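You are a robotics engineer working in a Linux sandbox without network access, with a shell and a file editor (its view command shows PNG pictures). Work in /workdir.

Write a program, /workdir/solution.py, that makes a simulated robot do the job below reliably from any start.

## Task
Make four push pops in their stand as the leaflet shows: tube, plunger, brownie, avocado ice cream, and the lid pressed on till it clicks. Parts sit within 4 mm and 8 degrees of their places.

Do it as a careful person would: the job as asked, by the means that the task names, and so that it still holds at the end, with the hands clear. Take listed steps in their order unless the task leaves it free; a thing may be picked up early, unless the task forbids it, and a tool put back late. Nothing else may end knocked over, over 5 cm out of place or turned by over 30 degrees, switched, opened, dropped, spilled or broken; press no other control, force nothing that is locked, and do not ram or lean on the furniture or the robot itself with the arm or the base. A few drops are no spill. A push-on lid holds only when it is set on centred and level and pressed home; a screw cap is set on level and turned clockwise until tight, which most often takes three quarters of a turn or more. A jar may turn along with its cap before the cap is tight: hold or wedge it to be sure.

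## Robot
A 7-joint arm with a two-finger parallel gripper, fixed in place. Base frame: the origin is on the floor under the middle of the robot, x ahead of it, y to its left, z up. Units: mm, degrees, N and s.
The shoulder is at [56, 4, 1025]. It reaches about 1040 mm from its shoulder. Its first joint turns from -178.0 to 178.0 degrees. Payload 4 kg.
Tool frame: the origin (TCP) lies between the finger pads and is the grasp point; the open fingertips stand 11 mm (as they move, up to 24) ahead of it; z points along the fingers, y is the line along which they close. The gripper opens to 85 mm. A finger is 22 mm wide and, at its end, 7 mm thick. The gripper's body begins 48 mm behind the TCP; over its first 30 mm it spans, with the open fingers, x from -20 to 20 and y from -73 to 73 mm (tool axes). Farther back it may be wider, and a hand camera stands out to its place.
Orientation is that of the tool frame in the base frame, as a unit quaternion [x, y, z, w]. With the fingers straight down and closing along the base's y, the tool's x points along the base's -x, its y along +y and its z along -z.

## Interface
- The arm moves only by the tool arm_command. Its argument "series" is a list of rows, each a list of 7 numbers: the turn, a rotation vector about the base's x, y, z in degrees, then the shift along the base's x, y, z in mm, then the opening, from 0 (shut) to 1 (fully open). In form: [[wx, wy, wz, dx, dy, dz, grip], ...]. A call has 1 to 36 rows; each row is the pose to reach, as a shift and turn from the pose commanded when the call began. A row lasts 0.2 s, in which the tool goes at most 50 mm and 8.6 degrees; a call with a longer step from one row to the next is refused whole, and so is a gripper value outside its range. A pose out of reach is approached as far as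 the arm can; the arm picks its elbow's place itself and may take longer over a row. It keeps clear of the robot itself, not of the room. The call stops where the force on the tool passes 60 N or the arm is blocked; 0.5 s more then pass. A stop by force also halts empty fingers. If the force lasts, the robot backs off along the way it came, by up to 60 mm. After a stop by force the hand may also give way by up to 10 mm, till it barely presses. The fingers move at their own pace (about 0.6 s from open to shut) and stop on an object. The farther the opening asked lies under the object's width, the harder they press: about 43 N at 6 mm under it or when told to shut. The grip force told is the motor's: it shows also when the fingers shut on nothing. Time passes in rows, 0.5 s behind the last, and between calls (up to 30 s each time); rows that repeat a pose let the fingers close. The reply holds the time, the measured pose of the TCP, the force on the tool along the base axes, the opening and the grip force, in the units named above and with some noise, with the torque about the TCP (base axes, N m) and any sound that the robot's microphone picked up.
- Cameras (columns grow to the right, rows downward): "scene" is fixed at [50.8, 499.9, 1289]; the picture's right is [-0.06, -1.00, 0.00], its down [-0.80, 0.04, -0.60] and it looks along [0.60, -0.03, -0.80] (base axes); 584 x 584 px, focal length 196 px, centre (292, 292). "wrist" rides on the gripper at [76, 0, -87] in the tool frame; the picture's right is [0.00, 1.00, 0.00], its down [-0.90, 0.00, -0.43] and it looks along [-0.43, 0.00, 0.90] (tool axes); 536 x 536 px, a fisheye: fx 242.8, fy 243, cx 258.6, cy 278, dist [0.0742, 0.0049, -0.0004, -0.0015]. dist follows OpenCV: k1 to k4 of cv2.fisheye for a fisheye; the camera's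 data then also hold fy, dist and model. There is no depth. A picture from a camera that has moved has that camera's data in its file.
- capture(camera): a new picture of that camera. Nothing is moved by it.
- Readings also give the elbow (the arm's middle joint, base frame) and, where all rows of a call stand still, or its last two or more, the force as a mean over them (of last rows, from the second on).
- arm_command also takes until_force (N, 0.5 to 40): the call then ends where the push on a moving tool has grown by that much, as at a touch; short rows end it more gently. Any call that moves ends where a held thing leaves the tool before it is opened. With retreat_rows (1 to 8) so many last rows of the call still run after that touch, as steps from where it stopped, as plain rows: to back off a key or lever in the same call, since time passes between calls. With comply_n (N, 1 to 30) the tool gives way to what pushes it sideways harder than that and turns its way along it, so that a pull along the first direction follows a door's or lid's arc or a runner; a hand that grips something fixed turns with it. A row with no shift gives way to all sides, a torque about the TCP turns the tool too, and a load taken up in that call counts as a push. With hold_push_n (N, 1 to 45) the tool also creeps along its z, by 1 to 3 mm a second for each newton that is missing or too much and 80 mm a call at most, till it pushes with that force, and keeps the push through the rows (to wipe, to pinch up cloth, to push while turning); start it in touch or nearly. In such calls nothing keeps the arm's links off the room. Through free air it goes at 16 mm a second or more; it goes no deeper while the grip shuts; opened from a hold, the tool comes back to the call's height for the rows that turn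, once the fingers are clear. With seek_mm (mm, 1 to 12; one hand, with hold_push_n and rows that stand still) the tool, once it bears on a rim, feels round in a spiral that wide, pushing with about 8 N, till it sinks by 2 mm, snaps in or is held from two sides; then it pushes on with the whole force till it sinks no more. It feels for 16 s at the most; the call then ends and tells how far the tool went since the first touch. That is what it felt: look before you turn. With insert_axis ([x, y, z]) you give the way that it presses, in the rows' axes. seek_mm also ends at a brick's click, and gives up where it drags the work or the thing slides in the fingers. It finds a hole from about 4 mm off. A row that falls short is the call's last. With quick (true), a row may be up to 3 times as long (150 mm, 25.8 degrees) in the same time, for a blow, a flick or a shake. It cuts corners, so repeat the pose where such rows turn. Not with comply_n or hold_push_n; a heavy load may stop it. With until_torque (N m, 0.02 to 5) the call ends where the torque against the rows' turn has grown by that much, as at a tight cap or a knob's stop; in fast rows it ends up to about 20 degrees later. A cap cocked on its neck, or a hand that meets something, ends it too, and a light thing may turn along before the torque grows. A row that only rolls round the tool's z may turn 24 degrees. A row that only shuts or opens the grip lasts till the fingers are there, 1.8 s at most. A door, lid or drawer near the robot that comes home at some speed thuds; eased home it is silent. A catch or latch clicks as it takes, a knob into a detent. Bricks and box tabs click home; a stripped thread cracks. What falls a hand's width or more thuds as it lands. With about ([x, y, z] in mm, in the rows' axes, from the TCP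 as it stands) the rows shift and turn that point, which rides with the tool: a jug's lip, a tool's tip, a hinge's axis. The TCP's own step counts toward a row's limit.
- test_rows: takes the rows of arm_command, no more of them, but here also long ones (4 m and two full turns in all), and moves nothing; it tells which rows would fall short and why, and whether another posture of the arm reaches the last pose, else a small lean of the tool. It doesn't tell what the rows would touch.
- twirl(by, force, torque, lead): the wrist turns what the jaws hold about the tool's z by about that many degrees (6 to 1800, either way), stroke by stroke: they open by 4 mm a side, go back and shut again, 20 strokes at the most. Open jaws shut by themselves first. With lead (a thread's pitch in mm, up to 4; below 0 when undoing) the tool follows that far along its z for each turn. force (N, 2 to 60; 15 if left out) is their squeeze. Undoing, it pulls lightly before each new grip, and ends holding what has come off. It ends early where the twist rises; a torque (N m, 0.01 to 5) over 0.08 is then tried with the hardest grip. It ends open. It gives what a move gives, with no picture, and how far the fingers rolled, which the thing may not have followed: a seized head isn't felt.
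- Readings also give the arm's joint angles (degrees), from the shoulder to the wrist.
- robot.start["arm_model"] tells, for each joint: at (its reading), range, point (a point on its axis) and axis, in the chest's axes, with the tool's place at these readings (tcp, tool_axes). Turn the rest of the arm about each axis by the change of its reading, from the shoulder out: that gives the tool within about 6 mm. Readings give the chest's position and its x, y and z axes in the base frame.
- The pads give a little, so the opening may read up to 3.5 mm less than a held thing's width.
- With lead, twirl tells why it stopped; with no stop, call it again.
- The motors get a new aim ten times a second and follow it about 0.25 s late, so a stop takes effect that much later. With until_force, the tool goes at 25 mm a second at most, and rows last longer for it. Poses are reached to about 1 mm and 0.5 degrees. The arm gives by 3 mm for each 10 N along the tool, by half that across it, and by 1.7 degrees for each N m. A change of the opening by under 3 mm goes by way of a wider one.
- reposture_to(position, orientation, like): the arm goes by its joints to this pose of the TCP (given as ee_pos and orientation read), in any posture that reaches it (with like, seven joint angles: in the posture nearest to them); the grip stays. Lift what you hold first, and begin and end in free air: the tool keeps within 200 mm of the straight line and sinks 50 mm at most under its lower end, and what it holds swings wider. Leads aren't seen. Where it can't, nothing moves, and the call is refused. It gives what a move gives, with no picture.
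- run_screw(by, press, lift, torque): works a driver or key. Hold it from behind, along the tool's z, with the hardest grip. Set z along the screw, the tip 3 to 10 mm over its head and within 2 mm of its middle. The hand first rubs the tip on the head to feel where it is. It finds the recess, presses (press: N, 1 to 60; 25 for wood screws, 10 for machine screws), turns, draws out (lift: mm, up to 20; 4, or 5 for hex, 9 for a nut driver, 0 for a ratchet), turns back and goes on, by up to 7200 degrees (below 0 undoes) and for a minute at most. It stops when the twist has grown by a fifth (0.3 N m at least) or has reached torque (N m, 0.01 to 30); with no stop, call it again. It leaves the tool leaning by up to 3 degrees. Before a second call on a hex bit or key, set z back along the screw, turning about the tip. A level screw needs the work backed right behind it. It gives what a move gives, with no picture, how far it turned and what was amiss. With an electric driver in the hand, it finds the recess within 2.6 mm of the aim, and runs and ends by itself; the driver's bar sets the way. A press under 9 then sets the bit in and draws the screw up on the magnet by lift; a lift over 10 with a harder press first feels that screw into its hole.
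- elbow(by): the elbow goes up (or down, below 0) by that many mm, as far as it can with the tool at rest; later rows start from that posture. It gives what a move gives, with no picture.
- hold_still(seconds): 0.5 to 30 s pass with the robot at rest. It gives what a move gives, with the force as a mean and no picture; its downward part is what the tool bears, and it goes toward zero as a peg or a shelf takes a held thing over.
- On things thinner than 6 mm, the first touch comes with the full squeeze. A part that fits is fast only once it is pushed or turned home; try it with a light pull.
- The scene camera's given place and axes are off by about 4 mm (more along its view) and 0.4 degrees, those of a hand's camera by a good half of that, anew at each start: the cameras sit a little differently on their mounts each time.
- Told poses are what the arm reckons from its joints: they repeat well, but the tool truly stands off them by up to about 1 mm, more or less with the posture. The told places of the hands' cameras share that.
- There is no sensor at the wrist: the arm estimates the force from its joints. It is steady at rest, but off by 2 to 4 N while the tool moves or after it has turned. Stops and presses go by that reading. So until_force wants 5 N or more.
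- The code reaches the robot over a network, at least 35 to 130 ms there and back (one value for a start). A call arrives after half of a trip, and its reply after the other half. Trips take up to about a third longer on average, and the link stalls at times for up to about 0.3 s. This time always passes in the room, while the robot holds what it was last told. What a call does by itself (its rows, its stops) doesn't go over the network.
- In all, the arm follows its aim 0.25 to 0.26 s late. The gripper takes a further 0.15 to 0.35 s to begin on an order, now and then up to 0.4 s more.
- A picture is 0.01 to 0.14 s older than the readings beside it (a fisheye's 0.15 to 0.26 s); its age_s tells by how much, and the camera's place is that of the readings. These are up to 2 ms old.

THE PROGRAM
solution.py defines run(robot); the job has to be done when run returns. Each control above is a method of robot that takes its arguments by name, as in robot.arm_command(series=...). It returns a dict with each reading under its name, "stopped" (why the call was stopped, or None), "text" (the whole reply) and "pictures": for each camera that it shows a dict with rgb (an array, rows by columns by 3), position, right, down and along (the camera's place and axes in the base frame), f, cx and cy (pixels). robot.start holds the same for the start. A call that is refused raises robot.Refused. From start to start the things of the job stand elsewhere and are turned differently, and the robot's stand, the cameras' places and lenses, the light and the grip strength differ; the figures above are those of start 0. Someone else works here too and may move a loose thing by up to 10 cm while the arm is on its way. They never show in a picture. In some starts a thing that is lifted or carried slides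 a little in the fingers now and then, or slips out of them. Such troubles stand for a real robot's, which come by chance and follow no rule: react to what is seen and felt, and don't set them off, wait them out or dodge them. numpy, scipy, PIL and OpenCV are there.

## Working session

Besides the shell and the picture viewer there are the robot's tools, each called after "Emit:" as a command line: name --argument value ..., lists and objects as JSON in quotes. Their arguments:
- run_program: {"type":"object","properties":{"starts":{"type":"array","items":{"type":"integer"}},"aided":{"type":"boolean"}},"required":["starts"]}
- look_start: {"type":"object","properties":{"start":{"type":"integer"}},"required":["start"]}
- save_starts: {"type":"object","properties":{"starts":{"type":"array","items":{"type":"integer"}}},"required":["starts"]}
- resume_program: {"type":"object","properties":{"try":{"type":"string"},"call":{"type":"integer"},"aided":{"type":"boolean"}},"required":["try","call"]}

Start 0 reads:
t: 0.0
ee_pos: [442.7, -39.2, 1107.4]
orientation: [0.001, 1.0, 0.001, 0.001]
wrist_force: [0.0, 0.0, 0.0]
torque: [0.0, 0.0, 0.0]
width: 85.2
gripper_force: 0.2
joint angles: [-134.8, -34.9, -82.7, 82.9, -35.3, 100.0, -133.4]
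elbow: [226.0, 181.8, 1365.9]
chest position: [-0.1, -0.0, 1024.8]
chest axes: [[1.0, 0.0, 0.0], [0.0, 1.0, 0.0], [0.0, 0.0, 1.0]]
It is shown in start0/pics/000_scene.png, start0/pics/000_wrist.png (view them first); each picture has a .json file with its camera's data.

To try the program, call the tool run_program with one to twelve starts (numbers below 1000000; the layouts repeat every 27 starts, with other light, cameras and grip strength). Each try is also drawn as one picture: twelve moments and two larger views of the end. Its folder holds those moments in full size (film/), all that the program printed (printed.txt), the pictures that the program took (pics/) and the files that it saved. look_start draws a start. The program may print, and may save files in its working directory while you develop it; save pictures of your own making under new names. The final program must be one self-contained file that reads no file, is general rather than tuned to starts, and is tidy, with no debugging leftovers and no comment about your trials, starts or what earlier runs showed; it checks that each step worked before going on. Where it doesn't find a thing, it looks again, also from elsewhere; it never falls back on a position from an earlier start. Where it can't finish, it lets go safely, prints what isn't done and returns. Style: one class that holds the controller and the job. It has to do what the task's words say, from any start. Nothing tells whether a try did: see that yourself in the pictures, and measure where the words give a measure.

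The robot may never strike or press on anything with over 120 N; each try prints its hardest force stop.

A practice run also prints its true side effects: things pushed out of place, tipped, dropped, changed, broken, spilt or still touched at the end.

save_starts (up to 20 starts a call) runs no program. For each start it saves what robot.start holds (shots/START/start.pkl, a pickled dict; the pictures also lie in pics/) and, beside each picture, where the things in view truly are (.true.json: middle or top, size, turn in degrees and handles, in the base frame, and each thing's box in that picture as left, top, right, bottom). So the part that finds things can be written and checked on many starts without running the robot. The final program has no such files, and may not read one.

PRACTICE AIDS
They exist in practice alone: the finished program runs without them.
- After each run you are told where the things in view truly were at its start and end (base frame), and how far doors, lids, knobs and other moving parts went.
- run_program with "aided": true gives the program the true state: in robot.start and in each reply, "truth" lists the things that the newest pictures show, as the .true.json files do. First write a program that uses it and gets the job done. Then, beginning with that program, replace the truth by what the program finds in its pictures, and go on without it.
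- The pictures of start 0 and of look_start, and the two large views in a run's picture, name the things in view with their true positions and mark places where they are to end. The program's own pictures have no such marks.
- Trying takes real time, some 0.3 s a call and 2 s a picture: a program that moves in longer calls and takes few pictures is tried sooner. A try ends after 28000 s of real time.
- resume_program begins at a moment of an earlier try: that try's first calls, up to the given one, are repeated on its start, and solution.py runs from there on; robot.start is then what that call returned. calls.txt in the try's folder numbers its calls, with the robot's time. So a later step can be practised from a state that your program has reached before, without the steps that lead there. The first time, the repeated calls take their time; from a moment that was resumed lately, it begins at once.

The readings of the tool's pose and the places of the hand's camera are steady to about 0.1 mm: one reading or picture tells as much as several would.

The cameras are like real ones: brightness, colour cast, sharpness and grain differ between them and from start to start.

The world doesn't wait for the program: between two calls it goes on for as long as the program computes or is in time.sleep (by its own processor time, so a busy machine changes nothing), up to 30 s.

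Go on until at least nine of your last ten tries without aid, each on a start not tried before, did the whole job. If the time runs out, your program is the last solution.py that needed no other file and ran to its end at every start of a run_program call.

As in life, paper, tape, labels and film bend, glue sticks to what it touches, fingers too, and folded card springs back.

View /workdir/start0/pics/000_scene.png

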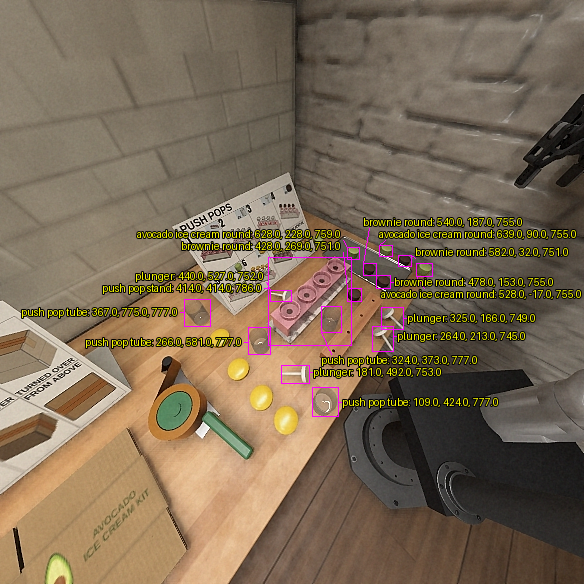

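View /workdir/start0/pics/000_wrist.png

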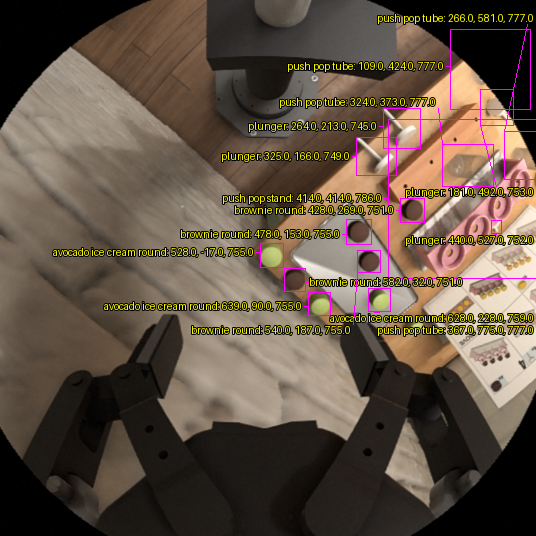

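```bash
cd /workdir; ls -laR . | head -50; cat start0/pics/*.json; nproc; free -g; python3 -c "import sys; print(sys.version)"; pip list 2>/dev/null
```

```text
.:
total 16
drwxr-xr-x  4 agent agent 4096 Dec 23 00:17 .
drwxr-xr-x 22 root  root  4096 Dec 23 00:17 ..
drwxr-xr-x  2 agent agent 4096 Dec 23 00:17 pics
drwxr-xr-x  3 agent agent 4096 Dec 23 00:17 start0

./pics:
total 8
drwxr-xr-x 2 agent agent 4096 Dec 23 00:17 .
drwxr-xr-x 4 agent agent 4096 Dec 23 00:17 ..

./start0:
total 12
drwxr-xr-x 3 agent agent 4096 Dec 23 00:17 .
drwxr-xr-x 4 agent agent 4096 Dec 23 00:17 ..
drwxr-xr-x 2 agent agent 4096 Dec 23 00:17 pics

./start0/pics:
total 964
drwxr-xr-x 2 agent agent   4096 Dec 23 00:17 .
drwxr-xr-x 3 agent agent   4096 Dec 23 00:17 ..
-rw-r--r-- 1 agent agent    193 Jan  1  1970 000_scene.json
-rw-r--r-- 1 agent agent 572890 Jan  1  1970 000_scene.png
-rw-r--r-- 1 agent agent    272 Jan  1  1970 000_wrist.json
-rw-r--r-- 1 agent agent 394668 Jan  1  1970 000_wrist.png
{"position": [50.8, 499.9, 1289.0], "right": [-0.0552, -0.9985, 0.0], "down": [-0.7981, 0.0441, -0.6009], "along": [0.6, -0.0332, -0.7993], "f": 195.7, "cx": 292.0, "cy": 292.0, "age_s": 0.122}{"position": [367.0, -38.3, 1195.3], "right": [0.0011, 1.0, -0.0007], "down": [0.9016, -0.0007, 0.4327], "along": [0.4327, -0.0011, -0.9016], "f": 242.8, "cx": 258.6, "cy": 278.0, "fy": 243.0, "dist": [0.0742, 0.0049, -0.0004, -0.0015], "model": "fisheye", "age_s": 0.221}2
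               total        used        free      shared  buff/cache   available
Mem:               3           0           3           0           0           3
Swap:              0           0           0
3.13.15 (main, Aug  5 2026, 12:25:43) [GCC 15.3.0]
```

Emit:
save_starts --starts '[0,1,2,3,4,5,6,7,8,9,10,11,12,13,14,15,16,17,18,19]'

```text
shots/0: start.pkl, pics/000_scene.true.json, pics/000_wrist.true.json
shots/1: start.pkl, pics/000_scene.true.json, pics/000_wrist.true.json
shots/2: start.pkl, pics/000_scene.true.json, pics/000_wrist.true.json
shots/3: start.pkl, pics/000_scene.true.json, pics/000_wrist.true.json
shots/4: start.pkl, pics/000_scene.true.json, pics/000_wrist.true.json
shots/5: start.pkl, pics/000_scene.true.json, pics/000_wrist.true.json
shots/6: start.pkl, pics/000_scene.true.json, pics/000_wrist.true.json
shots/7: start.pkl, pics/000_scene.true.json, pics/000_wrist.true.json
shots/8: start.pkl, pics/000_scene.true.json, pics/000_wrist.true.json
shots/9: start.pkl, pics/000_scene.true.json, pics/000_wrist.true.json
shots/10: start.pkl, pics/000_scene.true.json, pics/000_wrist.true.json
shots/11: start.pkl, pics/000_scene.true.json, pics/000_wrist.true.json
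shots/12: start.pkl, pics/000_scene.true.json, pics/000_wrist.true.json
shots/13: start.pkl, pics/000_scene.true.json, pics/000_wrist.true.json
shots/14: start.pkl, pics/000_scene.true.json, pics/000_wrist.true.json
shots/15: start.pkl, pics/000_scene.true.json, pics/000_wrist.true.json
shots/16: start.pkl, pics/000_scene.true.json, pics/000_wrist.true.json
shots/17: start.pkl, pics/000_scene.true.json, pics/000_wrist.true.json
shots/18: start.pkl, pics/000_scene.true.json, pics/000_wrist.true.json
shots/19: start.pkl, pics/000_scene.true.json, pics/000_wrist.true.json
```

Emit:
look_start --start 1

```text
t: 0.0
ee_pos: [274.7, -388.2, 1062.5]
orientation: [-0.002, 1.0, -0.001, -0.001]
wrist_force: [0.0, 0.0, 0.0]
torque: [0.0, 0.0, 0.0]
width: 85.2
gripper_force: 0.1
joint angles: [-60.3, 18.4, 1.1, 81.1, -0.2, 80.5, -118.4]
elbow: [121.0, -118.2, 1424.1]
chest position: [0.0, 0.0, 1025.0]
chest axes: [[1.0, -0.0002, 0.0], [0.0002, 1.0, 0.0], [0.0, 0.0, 1.0]]
pictures: runs/002_start1/pics/000_scene.png, runs/002_start1/pics/000_wrist.png
```

Emit:
save_starts --starts '[20,21,22,23,24,25,26,27,28,29,30,31]'

```text
shots/20: start.pkl, pics/000_scene.true.json, pics/000_wrist.true.json
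shots/21: start.pkl, pics/000_scene.true.json, pics/000_wrist.true.json
shots/22: start.pkl, pics/000_scene.true.json, pics/000_wrist.true.json
shots/23: start.pkl, pics/000_scene.true.json, pics/000_wrist.true.json
shots/24: start.pkl, pics/000_scene.true.json, pics/000_wrist.true.json
shots/25: start.pkl, pics/000_scene.true.json, pics/000_wrist.true.json
shots/26: start.pkl, pics/000_scene.true.json, pics/000_wrist.true.json
shots/27: start.pkl, pics/000_scene.true.json, pics/000_wrist.true.json
shots/28: start.pkl, pics/000_scene.true.json, pics/000_wrist.true.json
shots/29: start.pkl, pics/000_scene.true.json, pics/000_wrist.true.json
shots/30: start.pkl, pics/000_scene.true.json, pics/000_wrist.true.json
shots/31: start.pkl, pics/000_scene.true.json, pics/000_wrist.true.json
```

View /workdir/runs/002_start1/pics/000_scene.png

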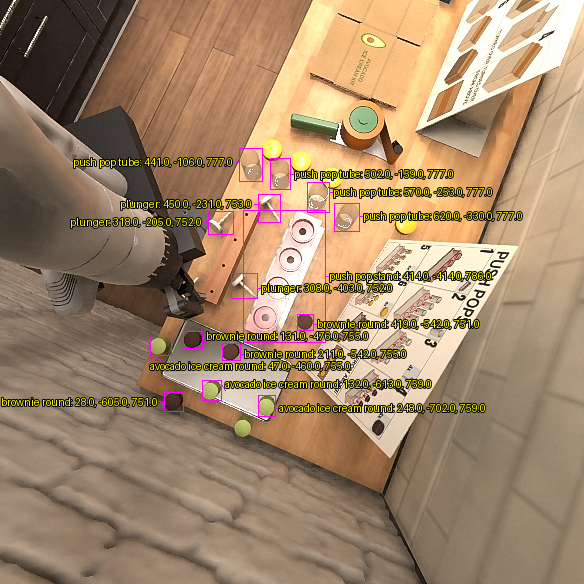

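```bash
cd /workdir; mkdir -p dev v; cat > dev/mont.py <<'E'
import pickle,numpy as np,cv2,sys
from PIL import Image
for k in range(0,27,9):
    ims=[]
    for s in range(k,k+9):
        d=pickle.load(open(f'shots/{s}/start.pkl','rb'))
        im=d['pictures']['scene']['rgb'].copy()
        im=cv2.resize(im,(584,584))
        cv2.putText(im,str(s),(5,25),0,0.9,(255,255,0),2)
        ims.append(im)
        p=d['pictures']['scene']; w=d['pictures']['wrist']
        print(s,d['ee_pos'],d['joint angles'],p['position'],p['along'],p['f'],p['rgb'].shape,w['f'],w['cx'],w['cy'],w['rgb'].shape,w.get('dist'),d['chest position'])
    Image.fromarray(np.vstack([np.hstack(ims[i:i+3]) for i in (0,3,6)])).save(f'v/m{k}.png')
E
python3 dev/mont.py; python3 -c "
import json
for s in range(32):
    T=json.load(open(f'shots/{s}/pics/000_scene.true.json'))['things']
    print(s,len(T),[(t['centre'],t['yaw'],t['size']) for t in T if 'stand' in t['name']],[(t['centre'][2],t['tilt']) for t in T if t['name']=='plunger'], set(t['name'] for t in T)-{'push pop stand','push pop tube','plunger','brownie round','avocado ice cream round'})
"
```

```text
0 [442.7, -39.2, 1107.4] [-134.8, -34.9, -82.7, 82.9, -35.3, 100.0, -133.4] [  50.8  499.9 1289. ] [ 0.6    -0.0332 -0.7993] 195.7 (584, 584, 3) 242.8 258.6 278.0 (536, 536, 3) [ 0.0742  0.0049 -0.0004 -0.0015] [-0.1, -0.0, 1024.8]
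1 [274.7, -388.2, 1062.5] [-60.3, 18.4, 1.1, 81.1, -0.2, 80.5, -118.4] [ 400.1 -499.9 1448.7] [ 0.0253  0.0626 -0.9977] 265.0 (584, 584, 3) 242.8 258.6 278.0 (536, 536, 3) [ 0.0742  0.0049 -0.0004 -0.0015] [0.0, 0.0, 1025.0]
2 [410.7, 193.1, 1038.4] [1.1, 17.0, -36.7, 91.5, 10.5, 74.9, 140.8] [  51.7  496.5 1446.8] [ 0.3363 -0.6951 -0.6354] 251.7 (584, 584, 3) 242.8 258.6 278.0 (536, 536, 3) [ 0.0742  0.0049 -0.0004 -0.0015] [0.0, -0.1, 1024.6]
3 [143.7, -436.5, 1018.2] [-78.4, 20.0, 1.3, 87.1, -0.4, 72.9, -100.2] [ 220.4  499.1 1449.3] [ 0.3384 -0.7588 -0.5566] 294.6 (584, 584, 3) 242.8 258.6 278.0 (536, 536, 3) [ 0.0742  0.0049 -0.0004 -0.0015] [0.0, -0.1, 1024.9]
4 [153.2, -343.5, 1093.3] [-74.4, 6.0, 0.8, 91.4, -0.1, 82.6, -104.8] [ 400.1  499.1 1449.2] [ 0.0869 -0.7465 -0.6597] 297.5 (584, 584, 3) 242.8 258.6 278.0 (536, 536, 3) [ 0.0742  0.0049 -0.0004 -0.0015] [-0.0, -0.1, 1024.7]
5 [545.9, -65.5, 999.2] [32.6, 45.2, 80.8, 81.9, -44.4, 89.3, -134.8] [ 220.6  499.7 1449. ] [ 0.4846 -0.2392 -0.8414] 217.6 (584, 584, 3) 242.8 258.6 278.0 (536, 536, 3) [ 0.0742  0.0049 -0.0004 -0.0015] [0.2, 0.1, 1024.9]
6 [384.5, 176.1, 1032.4] [0.4, 12.3, -34.2, 97.5, 7.3, 72.4, 143.8] [ 400.2  649.4 1289. ] [ 0.1422 -0.4644 -0.8742] 195.7 (584, 584, 3) 242.8 258.6 278.0 (536, 536, 3) [ 0.0742  0.0049 -0.0004 -0.0015] [-0.1, -0.0, 1024.8]
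7 [117.1, -490.2, 1001.9] [-72.3, 27.4, 17.9, 79.7, -8.5, 74.2, -89.4] [ 399.9 -649.7 1448.9] [-0.1583  0.2622 -0.9519] 282.4 (584, 584, 3) 242.8 258.6 278.0 (536, 536, 3) [ 0.0742  0.0049 -0.0004 -0.0015] [0.0, -0.1, 1024.8]
8 [464.5, -282.6, 1012.7] [-18.8, 27.6, 26.4, 78.6, -12.3, 76.5, -134.5] [ 399.8  499.3 1449. ] [-0.2029 -0.6322 -0.7478] 258.8 (584, 584, 3) 242.8 258.6 278.0 (536, 536, 3) [ 0.0742  0.0049 -0.0004 -0.0015] [-0.1, -0.1, 1024.7]
9 [237.9, 358.7, 1055.4] [61.6, 12.9, -2.3, 90.0, 0.5, 77.0, 116.0] [ 399.9  499.7 1448.8] [-0.0864 -0.246  -0.9654] 260.5 (584, 584, 3) 242.8 258.6 278.0 (536, 536, 3) [ 0.0742  0.0049 -0.0004 -0.0015] [-0.2, 0.0, 1024.9]
10 [417.2, -194.4, 1101.6] [-12.1, 12.8, 21.8, 82.2, -4.7, 85.8, -146.3] [ 220.5  499.3 1449.1] [ 0.4092 -0.5638 -0.7174] 273.6 (584, 584, 3) 242.8 258.6 278.0 (536, 536, 3) [ 0.0742  0.0049 -0.0004 -0.0015] [-0.1, 0.1, 1024.8]
11 [197.1, 320.6, 1099.8] [66.6, 4.9, -0.1, 91.4, 0.0, 83.7, 113.3] [ 400.   499.7 1448.8] [ 0.0537 -0.2086 -0.9765] 248.3 (584, 584, 3) 242.8 258.6 278.0 (536, 536, 3) [ 0.0742  0.0049 -0.0004 -0.0015] [-0.2, 0.1, 1024.7]
12 [520.5, 156.9, 1093.0] [-4.0, 29.3, -41.6, 65.9, 19.0, 91.2, 146.6] [ 220.4  499.8 1448.9] [ 0.3515 -0.2085 -0.9127] 212.8 (584, 584, 3) 242.8 258.6 278.0 (536, 536, 3) [ 0.0742  0.0049 -0.0004 -0.0015] [-0.0, 0.1, 1024.9]
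13 [439.3, -134.5, 1048.9] [3.6, 14.0, 30.1, 91.3, -7.2, 76.6, -152.5] [ 400.   499.7 1288.8] [-0.0281 -0.2127 -0.9767] 195.7 (584, 584, 3) 242.8 258.6 278.0 (536, 536, 3) [ 0.0742  0.0049 -0.0004 -0.0015] [0.2, -0.1, 1024.8]
14 [542.5, 148.4, 1068.0] [-3.5, 31.7, -38.6, 66.0, 19.2, 88.3, 149.0] [ 400.4  499.2 1289.2] [ 0.2924 -0.6706 -0.6818] 293.4 (584, 584, 3) 242.8 258.6 278.0 (536, 536, 3) [ 0.0742  0.0049 -0.0004 -0.0015] [-0.1, -0.0, 1024.9]
15 [29.3, 459.1, 1019.5] [92.7, 22.1, -1.4, 83.8, 0.6, 74.1, 85.8] [ 220.1  499.8 1448.8] [ 0.0097 -0.1388 -0.9903] 274.7 (584, 584, 3) 242.8 258.6 278.0 (536, 536, 3) [ 0.0742  0.0049 -0.0004 -0.0015] [-0.1, -0.0, 1024.7]
16 [469.9, 15.4, 1008.1] [-45.3, 41.9, -85.7, 93.2, 42.1, 84.7, 136.4] [ 220.3  499.7 1448.8] [ 0.2285 -0.2565 -0.9392] 209.9 (584, 584, 3) 242.8 258.6 278.0 (536, 536, 3) [ 0.0742  0.0049 -0.0004 -0.0015] [-0.1, -0.2, 1024.8]
17 [307.6, -341.6, 1050.6] [-54.1, 15.9, 0.2, 86.9, -0.1, 77.3, -125.7] [ 400.  -499.7 1448.8] [ 0.0531  0.2293 -0.9719] 267.8 (584, 584, 3) 242.8 258.6 278.0 (536, 536, 3) [ 0.0742  0.0049 -0.0004 -0.0015] [-0.1, -0.0, 1024.7]
18 [333.3, -276.9, 1041.9] [-43.9, 11.8, 2.0, 93.9, -0.4, 74.3, -134.0] [  50.5  499.4 1449.1] [ 0.453  -0.518  -0.7256] 301.4 (584, 584, 3) 242.8 258.6 278.0 (536, 536, 3) [ 0.0742  0.0049 -0.0004 -0.0015] [-0.1, -0.0, 1024.9]
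19 [417.3, 192.8, 1095.0] [5.0, 15.3, -31.2, 82.0, 7.8, 85.0, 144.1] [  50.7  499.2 1449.4] [ 0.5706 -0.6754 -0.4672] 223.3 (584, 584, 3) 242.8 258.6 278.0 (536, 536, 3) [ 0.0742  0.0049 -0.0004 -0.0015] [-0.0, -0.1, 1024.8]
20 [460.2, 6.9, 1025.4] [-43.2, 26.4, -65.3, 92.8, 24.5, 76.7, 154.2] [  50.6  649.2 1449.3] [ 0.4934 -0.6776 -0.5453] 271.1 (584, 584, 3) 242.8 258.6 278.0 (536, 536, 3) [ 0.0742  0.0049 -0.0004 -0.0015] [0.0, 0.1, 1024.9]
21 [444.9, -115.2, 1103.3] [-2.1, 12.1, 19.0, 82.6, -3.9, 85.9, -159.0] [  50.6  499.7 1448.9] [ 0.531  -0.2316 -0.8151] 245.9 (584, 584, 3) 242.8 258.6 278.0 (536, 536, 3) [ 0.0742  0.0049 -0.0004 -0.0015] [0.0, 0.0, 1024.9]
22 [445.6, -32.2, 1038.1] [120.3, -44.8, 79.5, 96.4, 44.0, 92.8, 137.7] [  50.6  499.8 1448.9] [ 0.4809 -0.1793 -0.8582] 241.2 (584, 584, 3) 242.8 258.6 278.0 (536, 536, 3) [ 0.0742  0.0049 -0.0004 -0.0015] [0.0, 0.2, 1024.7]
23 [510.7, -185.1, 1040.4] [-1.0, 27.0, 35.3, 76.2, -15.4, 81.6, -144.4] [ 220.1  649.  1449.2] [ 0.0796 -0.7766 -0.6249] 221.8 (584, 584, 3) 242.8 258.6 278.0 (536, 536, 3) [ 0.0742  0.0049 -0.0004 -0.0015] [0.0, 0.1, 1024.8]
24 [455.0, 232.6, 1105.7] [15.3, 21.9, -24.1, 70.2, 8.7, 89.7, 142.2] [ 220.3  499.7 1448.8] [ 0.1829 -0.2913 -0.939 ] 216.9 (584, 584, 3) 242.8 258.6 278.0 (536, 536, 3) [ 0.0742  0.0049 -0.0004 -0.0015] [0.1, 0.0, 1024.8]
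25 [328.5, 290.5, 1044.4] [42.2, 12.8, -6.1, 92.3, 1.4, 75.0, 131.6] [ 400.1  649.1 1289.1] [ 0.0494 -0.6886 -0.7235] 241.7 (584, 584, 3) 242.8 258.6 278.0 (536, 536, 3) [ 0.0742  0.0049 -0.0004 -0.0015] [-0.1, -0.1, 1024.7]
26 [458.6, -38.9, 1076.2] [121.7, -43.7, 78.9, 88.5, 43.3, 98.6, 141.2] [ 220.5  499.6 1449. ] [ 0.4418 -0.313  -0.8407] 266.4 (584, 584, 3) 242.8 258.6 278.0 (536, 536, 3) [ 0.0742  0.0049 -0.0004 -0.0015] [-0.1, 0.0, 1024.9]
0 16 [([414.0, 414.0, 786.0], -45.0, [330.0, 96.0, 92.0])] [(753.0, 74), (752.0, 74), (745.0, 62), (749.0, 67)] set()
1 16 [([414.0, -414.0, 786.0], -135.0, [330.0, 96.0, 92.0])] [(753.0, 74), (752.0, 74), (752.0, 74), (752.0, 74)] set()
2 16 [([485.0, -50.0, 786.0], -90.0, [330.0, 96.0, 92.0])] [(753.0, 74), (752.0, 74), (752.0, 74), (770.0, 36)] set()
3 16 [([535.0, -200.0, 786.0], -90.0, [330.0, 96.0, 92.0])] [(752.0, 74), (752.0, 74), (752.0, 74), (780.0, 0)] set()
4 16 [([435.0, -200.0, 786.0], -90.0, [330.0, 96.0, 92.0])] [(752.0, 74), (752.0, 74), (780.0, 3), (752.0, 74)] set()
5 16 [([520.0, 308.0, 786.0], -45.0, [330.0, 96.0, 92.0])] [(780.0, 0), (780.0, 0), (770.0, 36), (752.0, 74)] set()
6 16 [([574.0, 421.0, 786.0], 139.0, [330.0, 96.0, 92.0])] [(752.0, 74), (751.0, 72), (752.0, 74), (753.0, 74)] set()
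7 16 [([378.0, -378.0, 786.0], -135.0, [330.0, 96.0, 92.0])] [(752.0, 74), (752.0, 74), (752.0, 74), (753.0, 74)] set()
8 16 [([435.0, -200.0, 786.0], -90.0, [330.0, 96.0, 92.0])] [(752.0, 74), (752.0, 74), (759.0, 84), (776.0, 7)] set()
9 16 [([449.0, 378.0, 786.0], -45.0, [330.0, 96.0, 92.0])] [(753.0, 74), (753.0, 74), (753.0, 74), (753.0, 74)] set()
10 16 [([585.0, 0.0, 786.0], -90.0, [330.0, 96.0, 92.0])] [(753.0, 74), (780.0, 0), (753.0, 74), (752.0, 74)] set()
11 16 [([414.0, 343.0, 786.0], -45.0, [330.0, 96.0, 92.0])] [(752.0, 74), (752.0, 74), (753.0, 74), (753.0, 74)] set()
12 16 [([381.0, 373.0, 786.0], 136.0, [330.0, 96.0, 92.0])] [(752.0, 74), (753.0, 74), (752.0, 74), (752.0, 74)] set()
13 16 [([402.0, 329.0, 786.0], -43.0, [330.0, 96.0, 92.0])] [(780.0, 0), (753.0, 74), (752.0, 74), (752.0, 74)] set()
14 16 [([503.0, -95.0, 786.0], 99.0, [330.0, 96.0, 92.0])] [(759.0, 85), (753.0, 74), (780.0, 0), (753.0, 74)] set()
15 16 [([269.0, 475.0, 786.0], -43.0, [330.0, 96.0, 92.0])] [(752.0, 74), (753.0, 74), (776.0, 5), (749.0, 67)] set()
16 16 [([414.0, 414.0, 786.0], -45.0, [330.0, 96.0, 92.0])] [(753.0, 74), (752.0, 74), (770.0, 36), (753.0, 74)] set()
17 16 [([449.0, -378.0, 786.0], -135.0, [330.0, 96.0, 92.0])] [(753.0, 74), (752.0, 74), (751.0, 71), (752.0, 74)] set()
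18 16 [([455.0, -101.0, 786.0], -91.0, [330.0, 96.0, 92.0])] [(752.0, 74), (752.0, 74), (753.0, 74), (770.0, 36)] set()
19 16 [([635.0, -100.0, 786.0], -90.0, [330.0, 96.0, 92.0])] [(752.0, 74), (753.0, 74), (770.0, 36), (752.0, 74)] set()
20 16 [([635.0, 50.0, 786.0], -90.0, [330.0, 96.0, 92.0])] [(753.0, 74), (752.0, 74), (780.0, 0), (753.0, 74)] set()
21 16 [([449.0, 378.0, 786.0], -45.0, [330.0, 96.0, 92.0])] [(752.0, 74), (752.0, 74), (753.0, 74), (753.0, 74)] set()
22 16 [([378.0, 378.0, 786.0], -45.0, [330.0, 96.0, 92.0])] [(753.0, 74), (752.0, 74), (751.0, 71), (753.0, 74)] set()
23 16 [([420.0, -184.0, 786.0], -89.0, [330.0, 96.0, 92.0])] [(752.0, 74), (776.0, 6), (752.0, 74), (753.0, 74)] set()
24 16 [([378.0, 378.0, 786.0], -45.0, [330.0, 96.0, 92.0])] [(752.0, 74), (752.0, 74), (770.0, 36), (780.0, 0)] set()
25 16 [([467.0, 152.0, 786.0], -91.0, [330.0, 96.0, 92.0])] [(753.0, 74), (780.0, 0), (753.0, 74), (747.0, 65)] set()
26 16 [([520.0, 308.0, 786.0], -45.0, [330.0, 96.0, 92.0])] [(752.0, 74), (753.0, 74), (752.0, 74), (752.0, 74)] set()
27 16 [([414.0, 414.0, 786.0], -45.0, [330.0, 96.0, 92.0])] [(753.0, 74), (752.0, 74), (745.0, 62), (749.0, 67)] set()
28 16 [([414.0, -414.0, 786.0], -135.0, [330.0, 96.0, 92.0])] [(753.0, 74), (752.0, 74), (752.0, 74), (752.0, 74)] set()
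29 16 [([485.0, -50.0, 786.0], -90.0, [330.0, 96.0, 92.0])] [(753.0, 74), (752.0, 74), (752.0, 74), (770.0, 36)] set()
30 16 [([535.0, -200.0, 786.0], -90.0, [330.0, 96.0, 92.0])] [(752.0, 74), (752.0, 74), (752.0, 74), (780.0, 0)] set()
31 16 [([435.0, -200.0, 786.0], -90.0, [330.0, 96.0, 92.0])] [(752.0, 74), (752.0, 74), (780.0, 3), (752.0, 74)] set()
```

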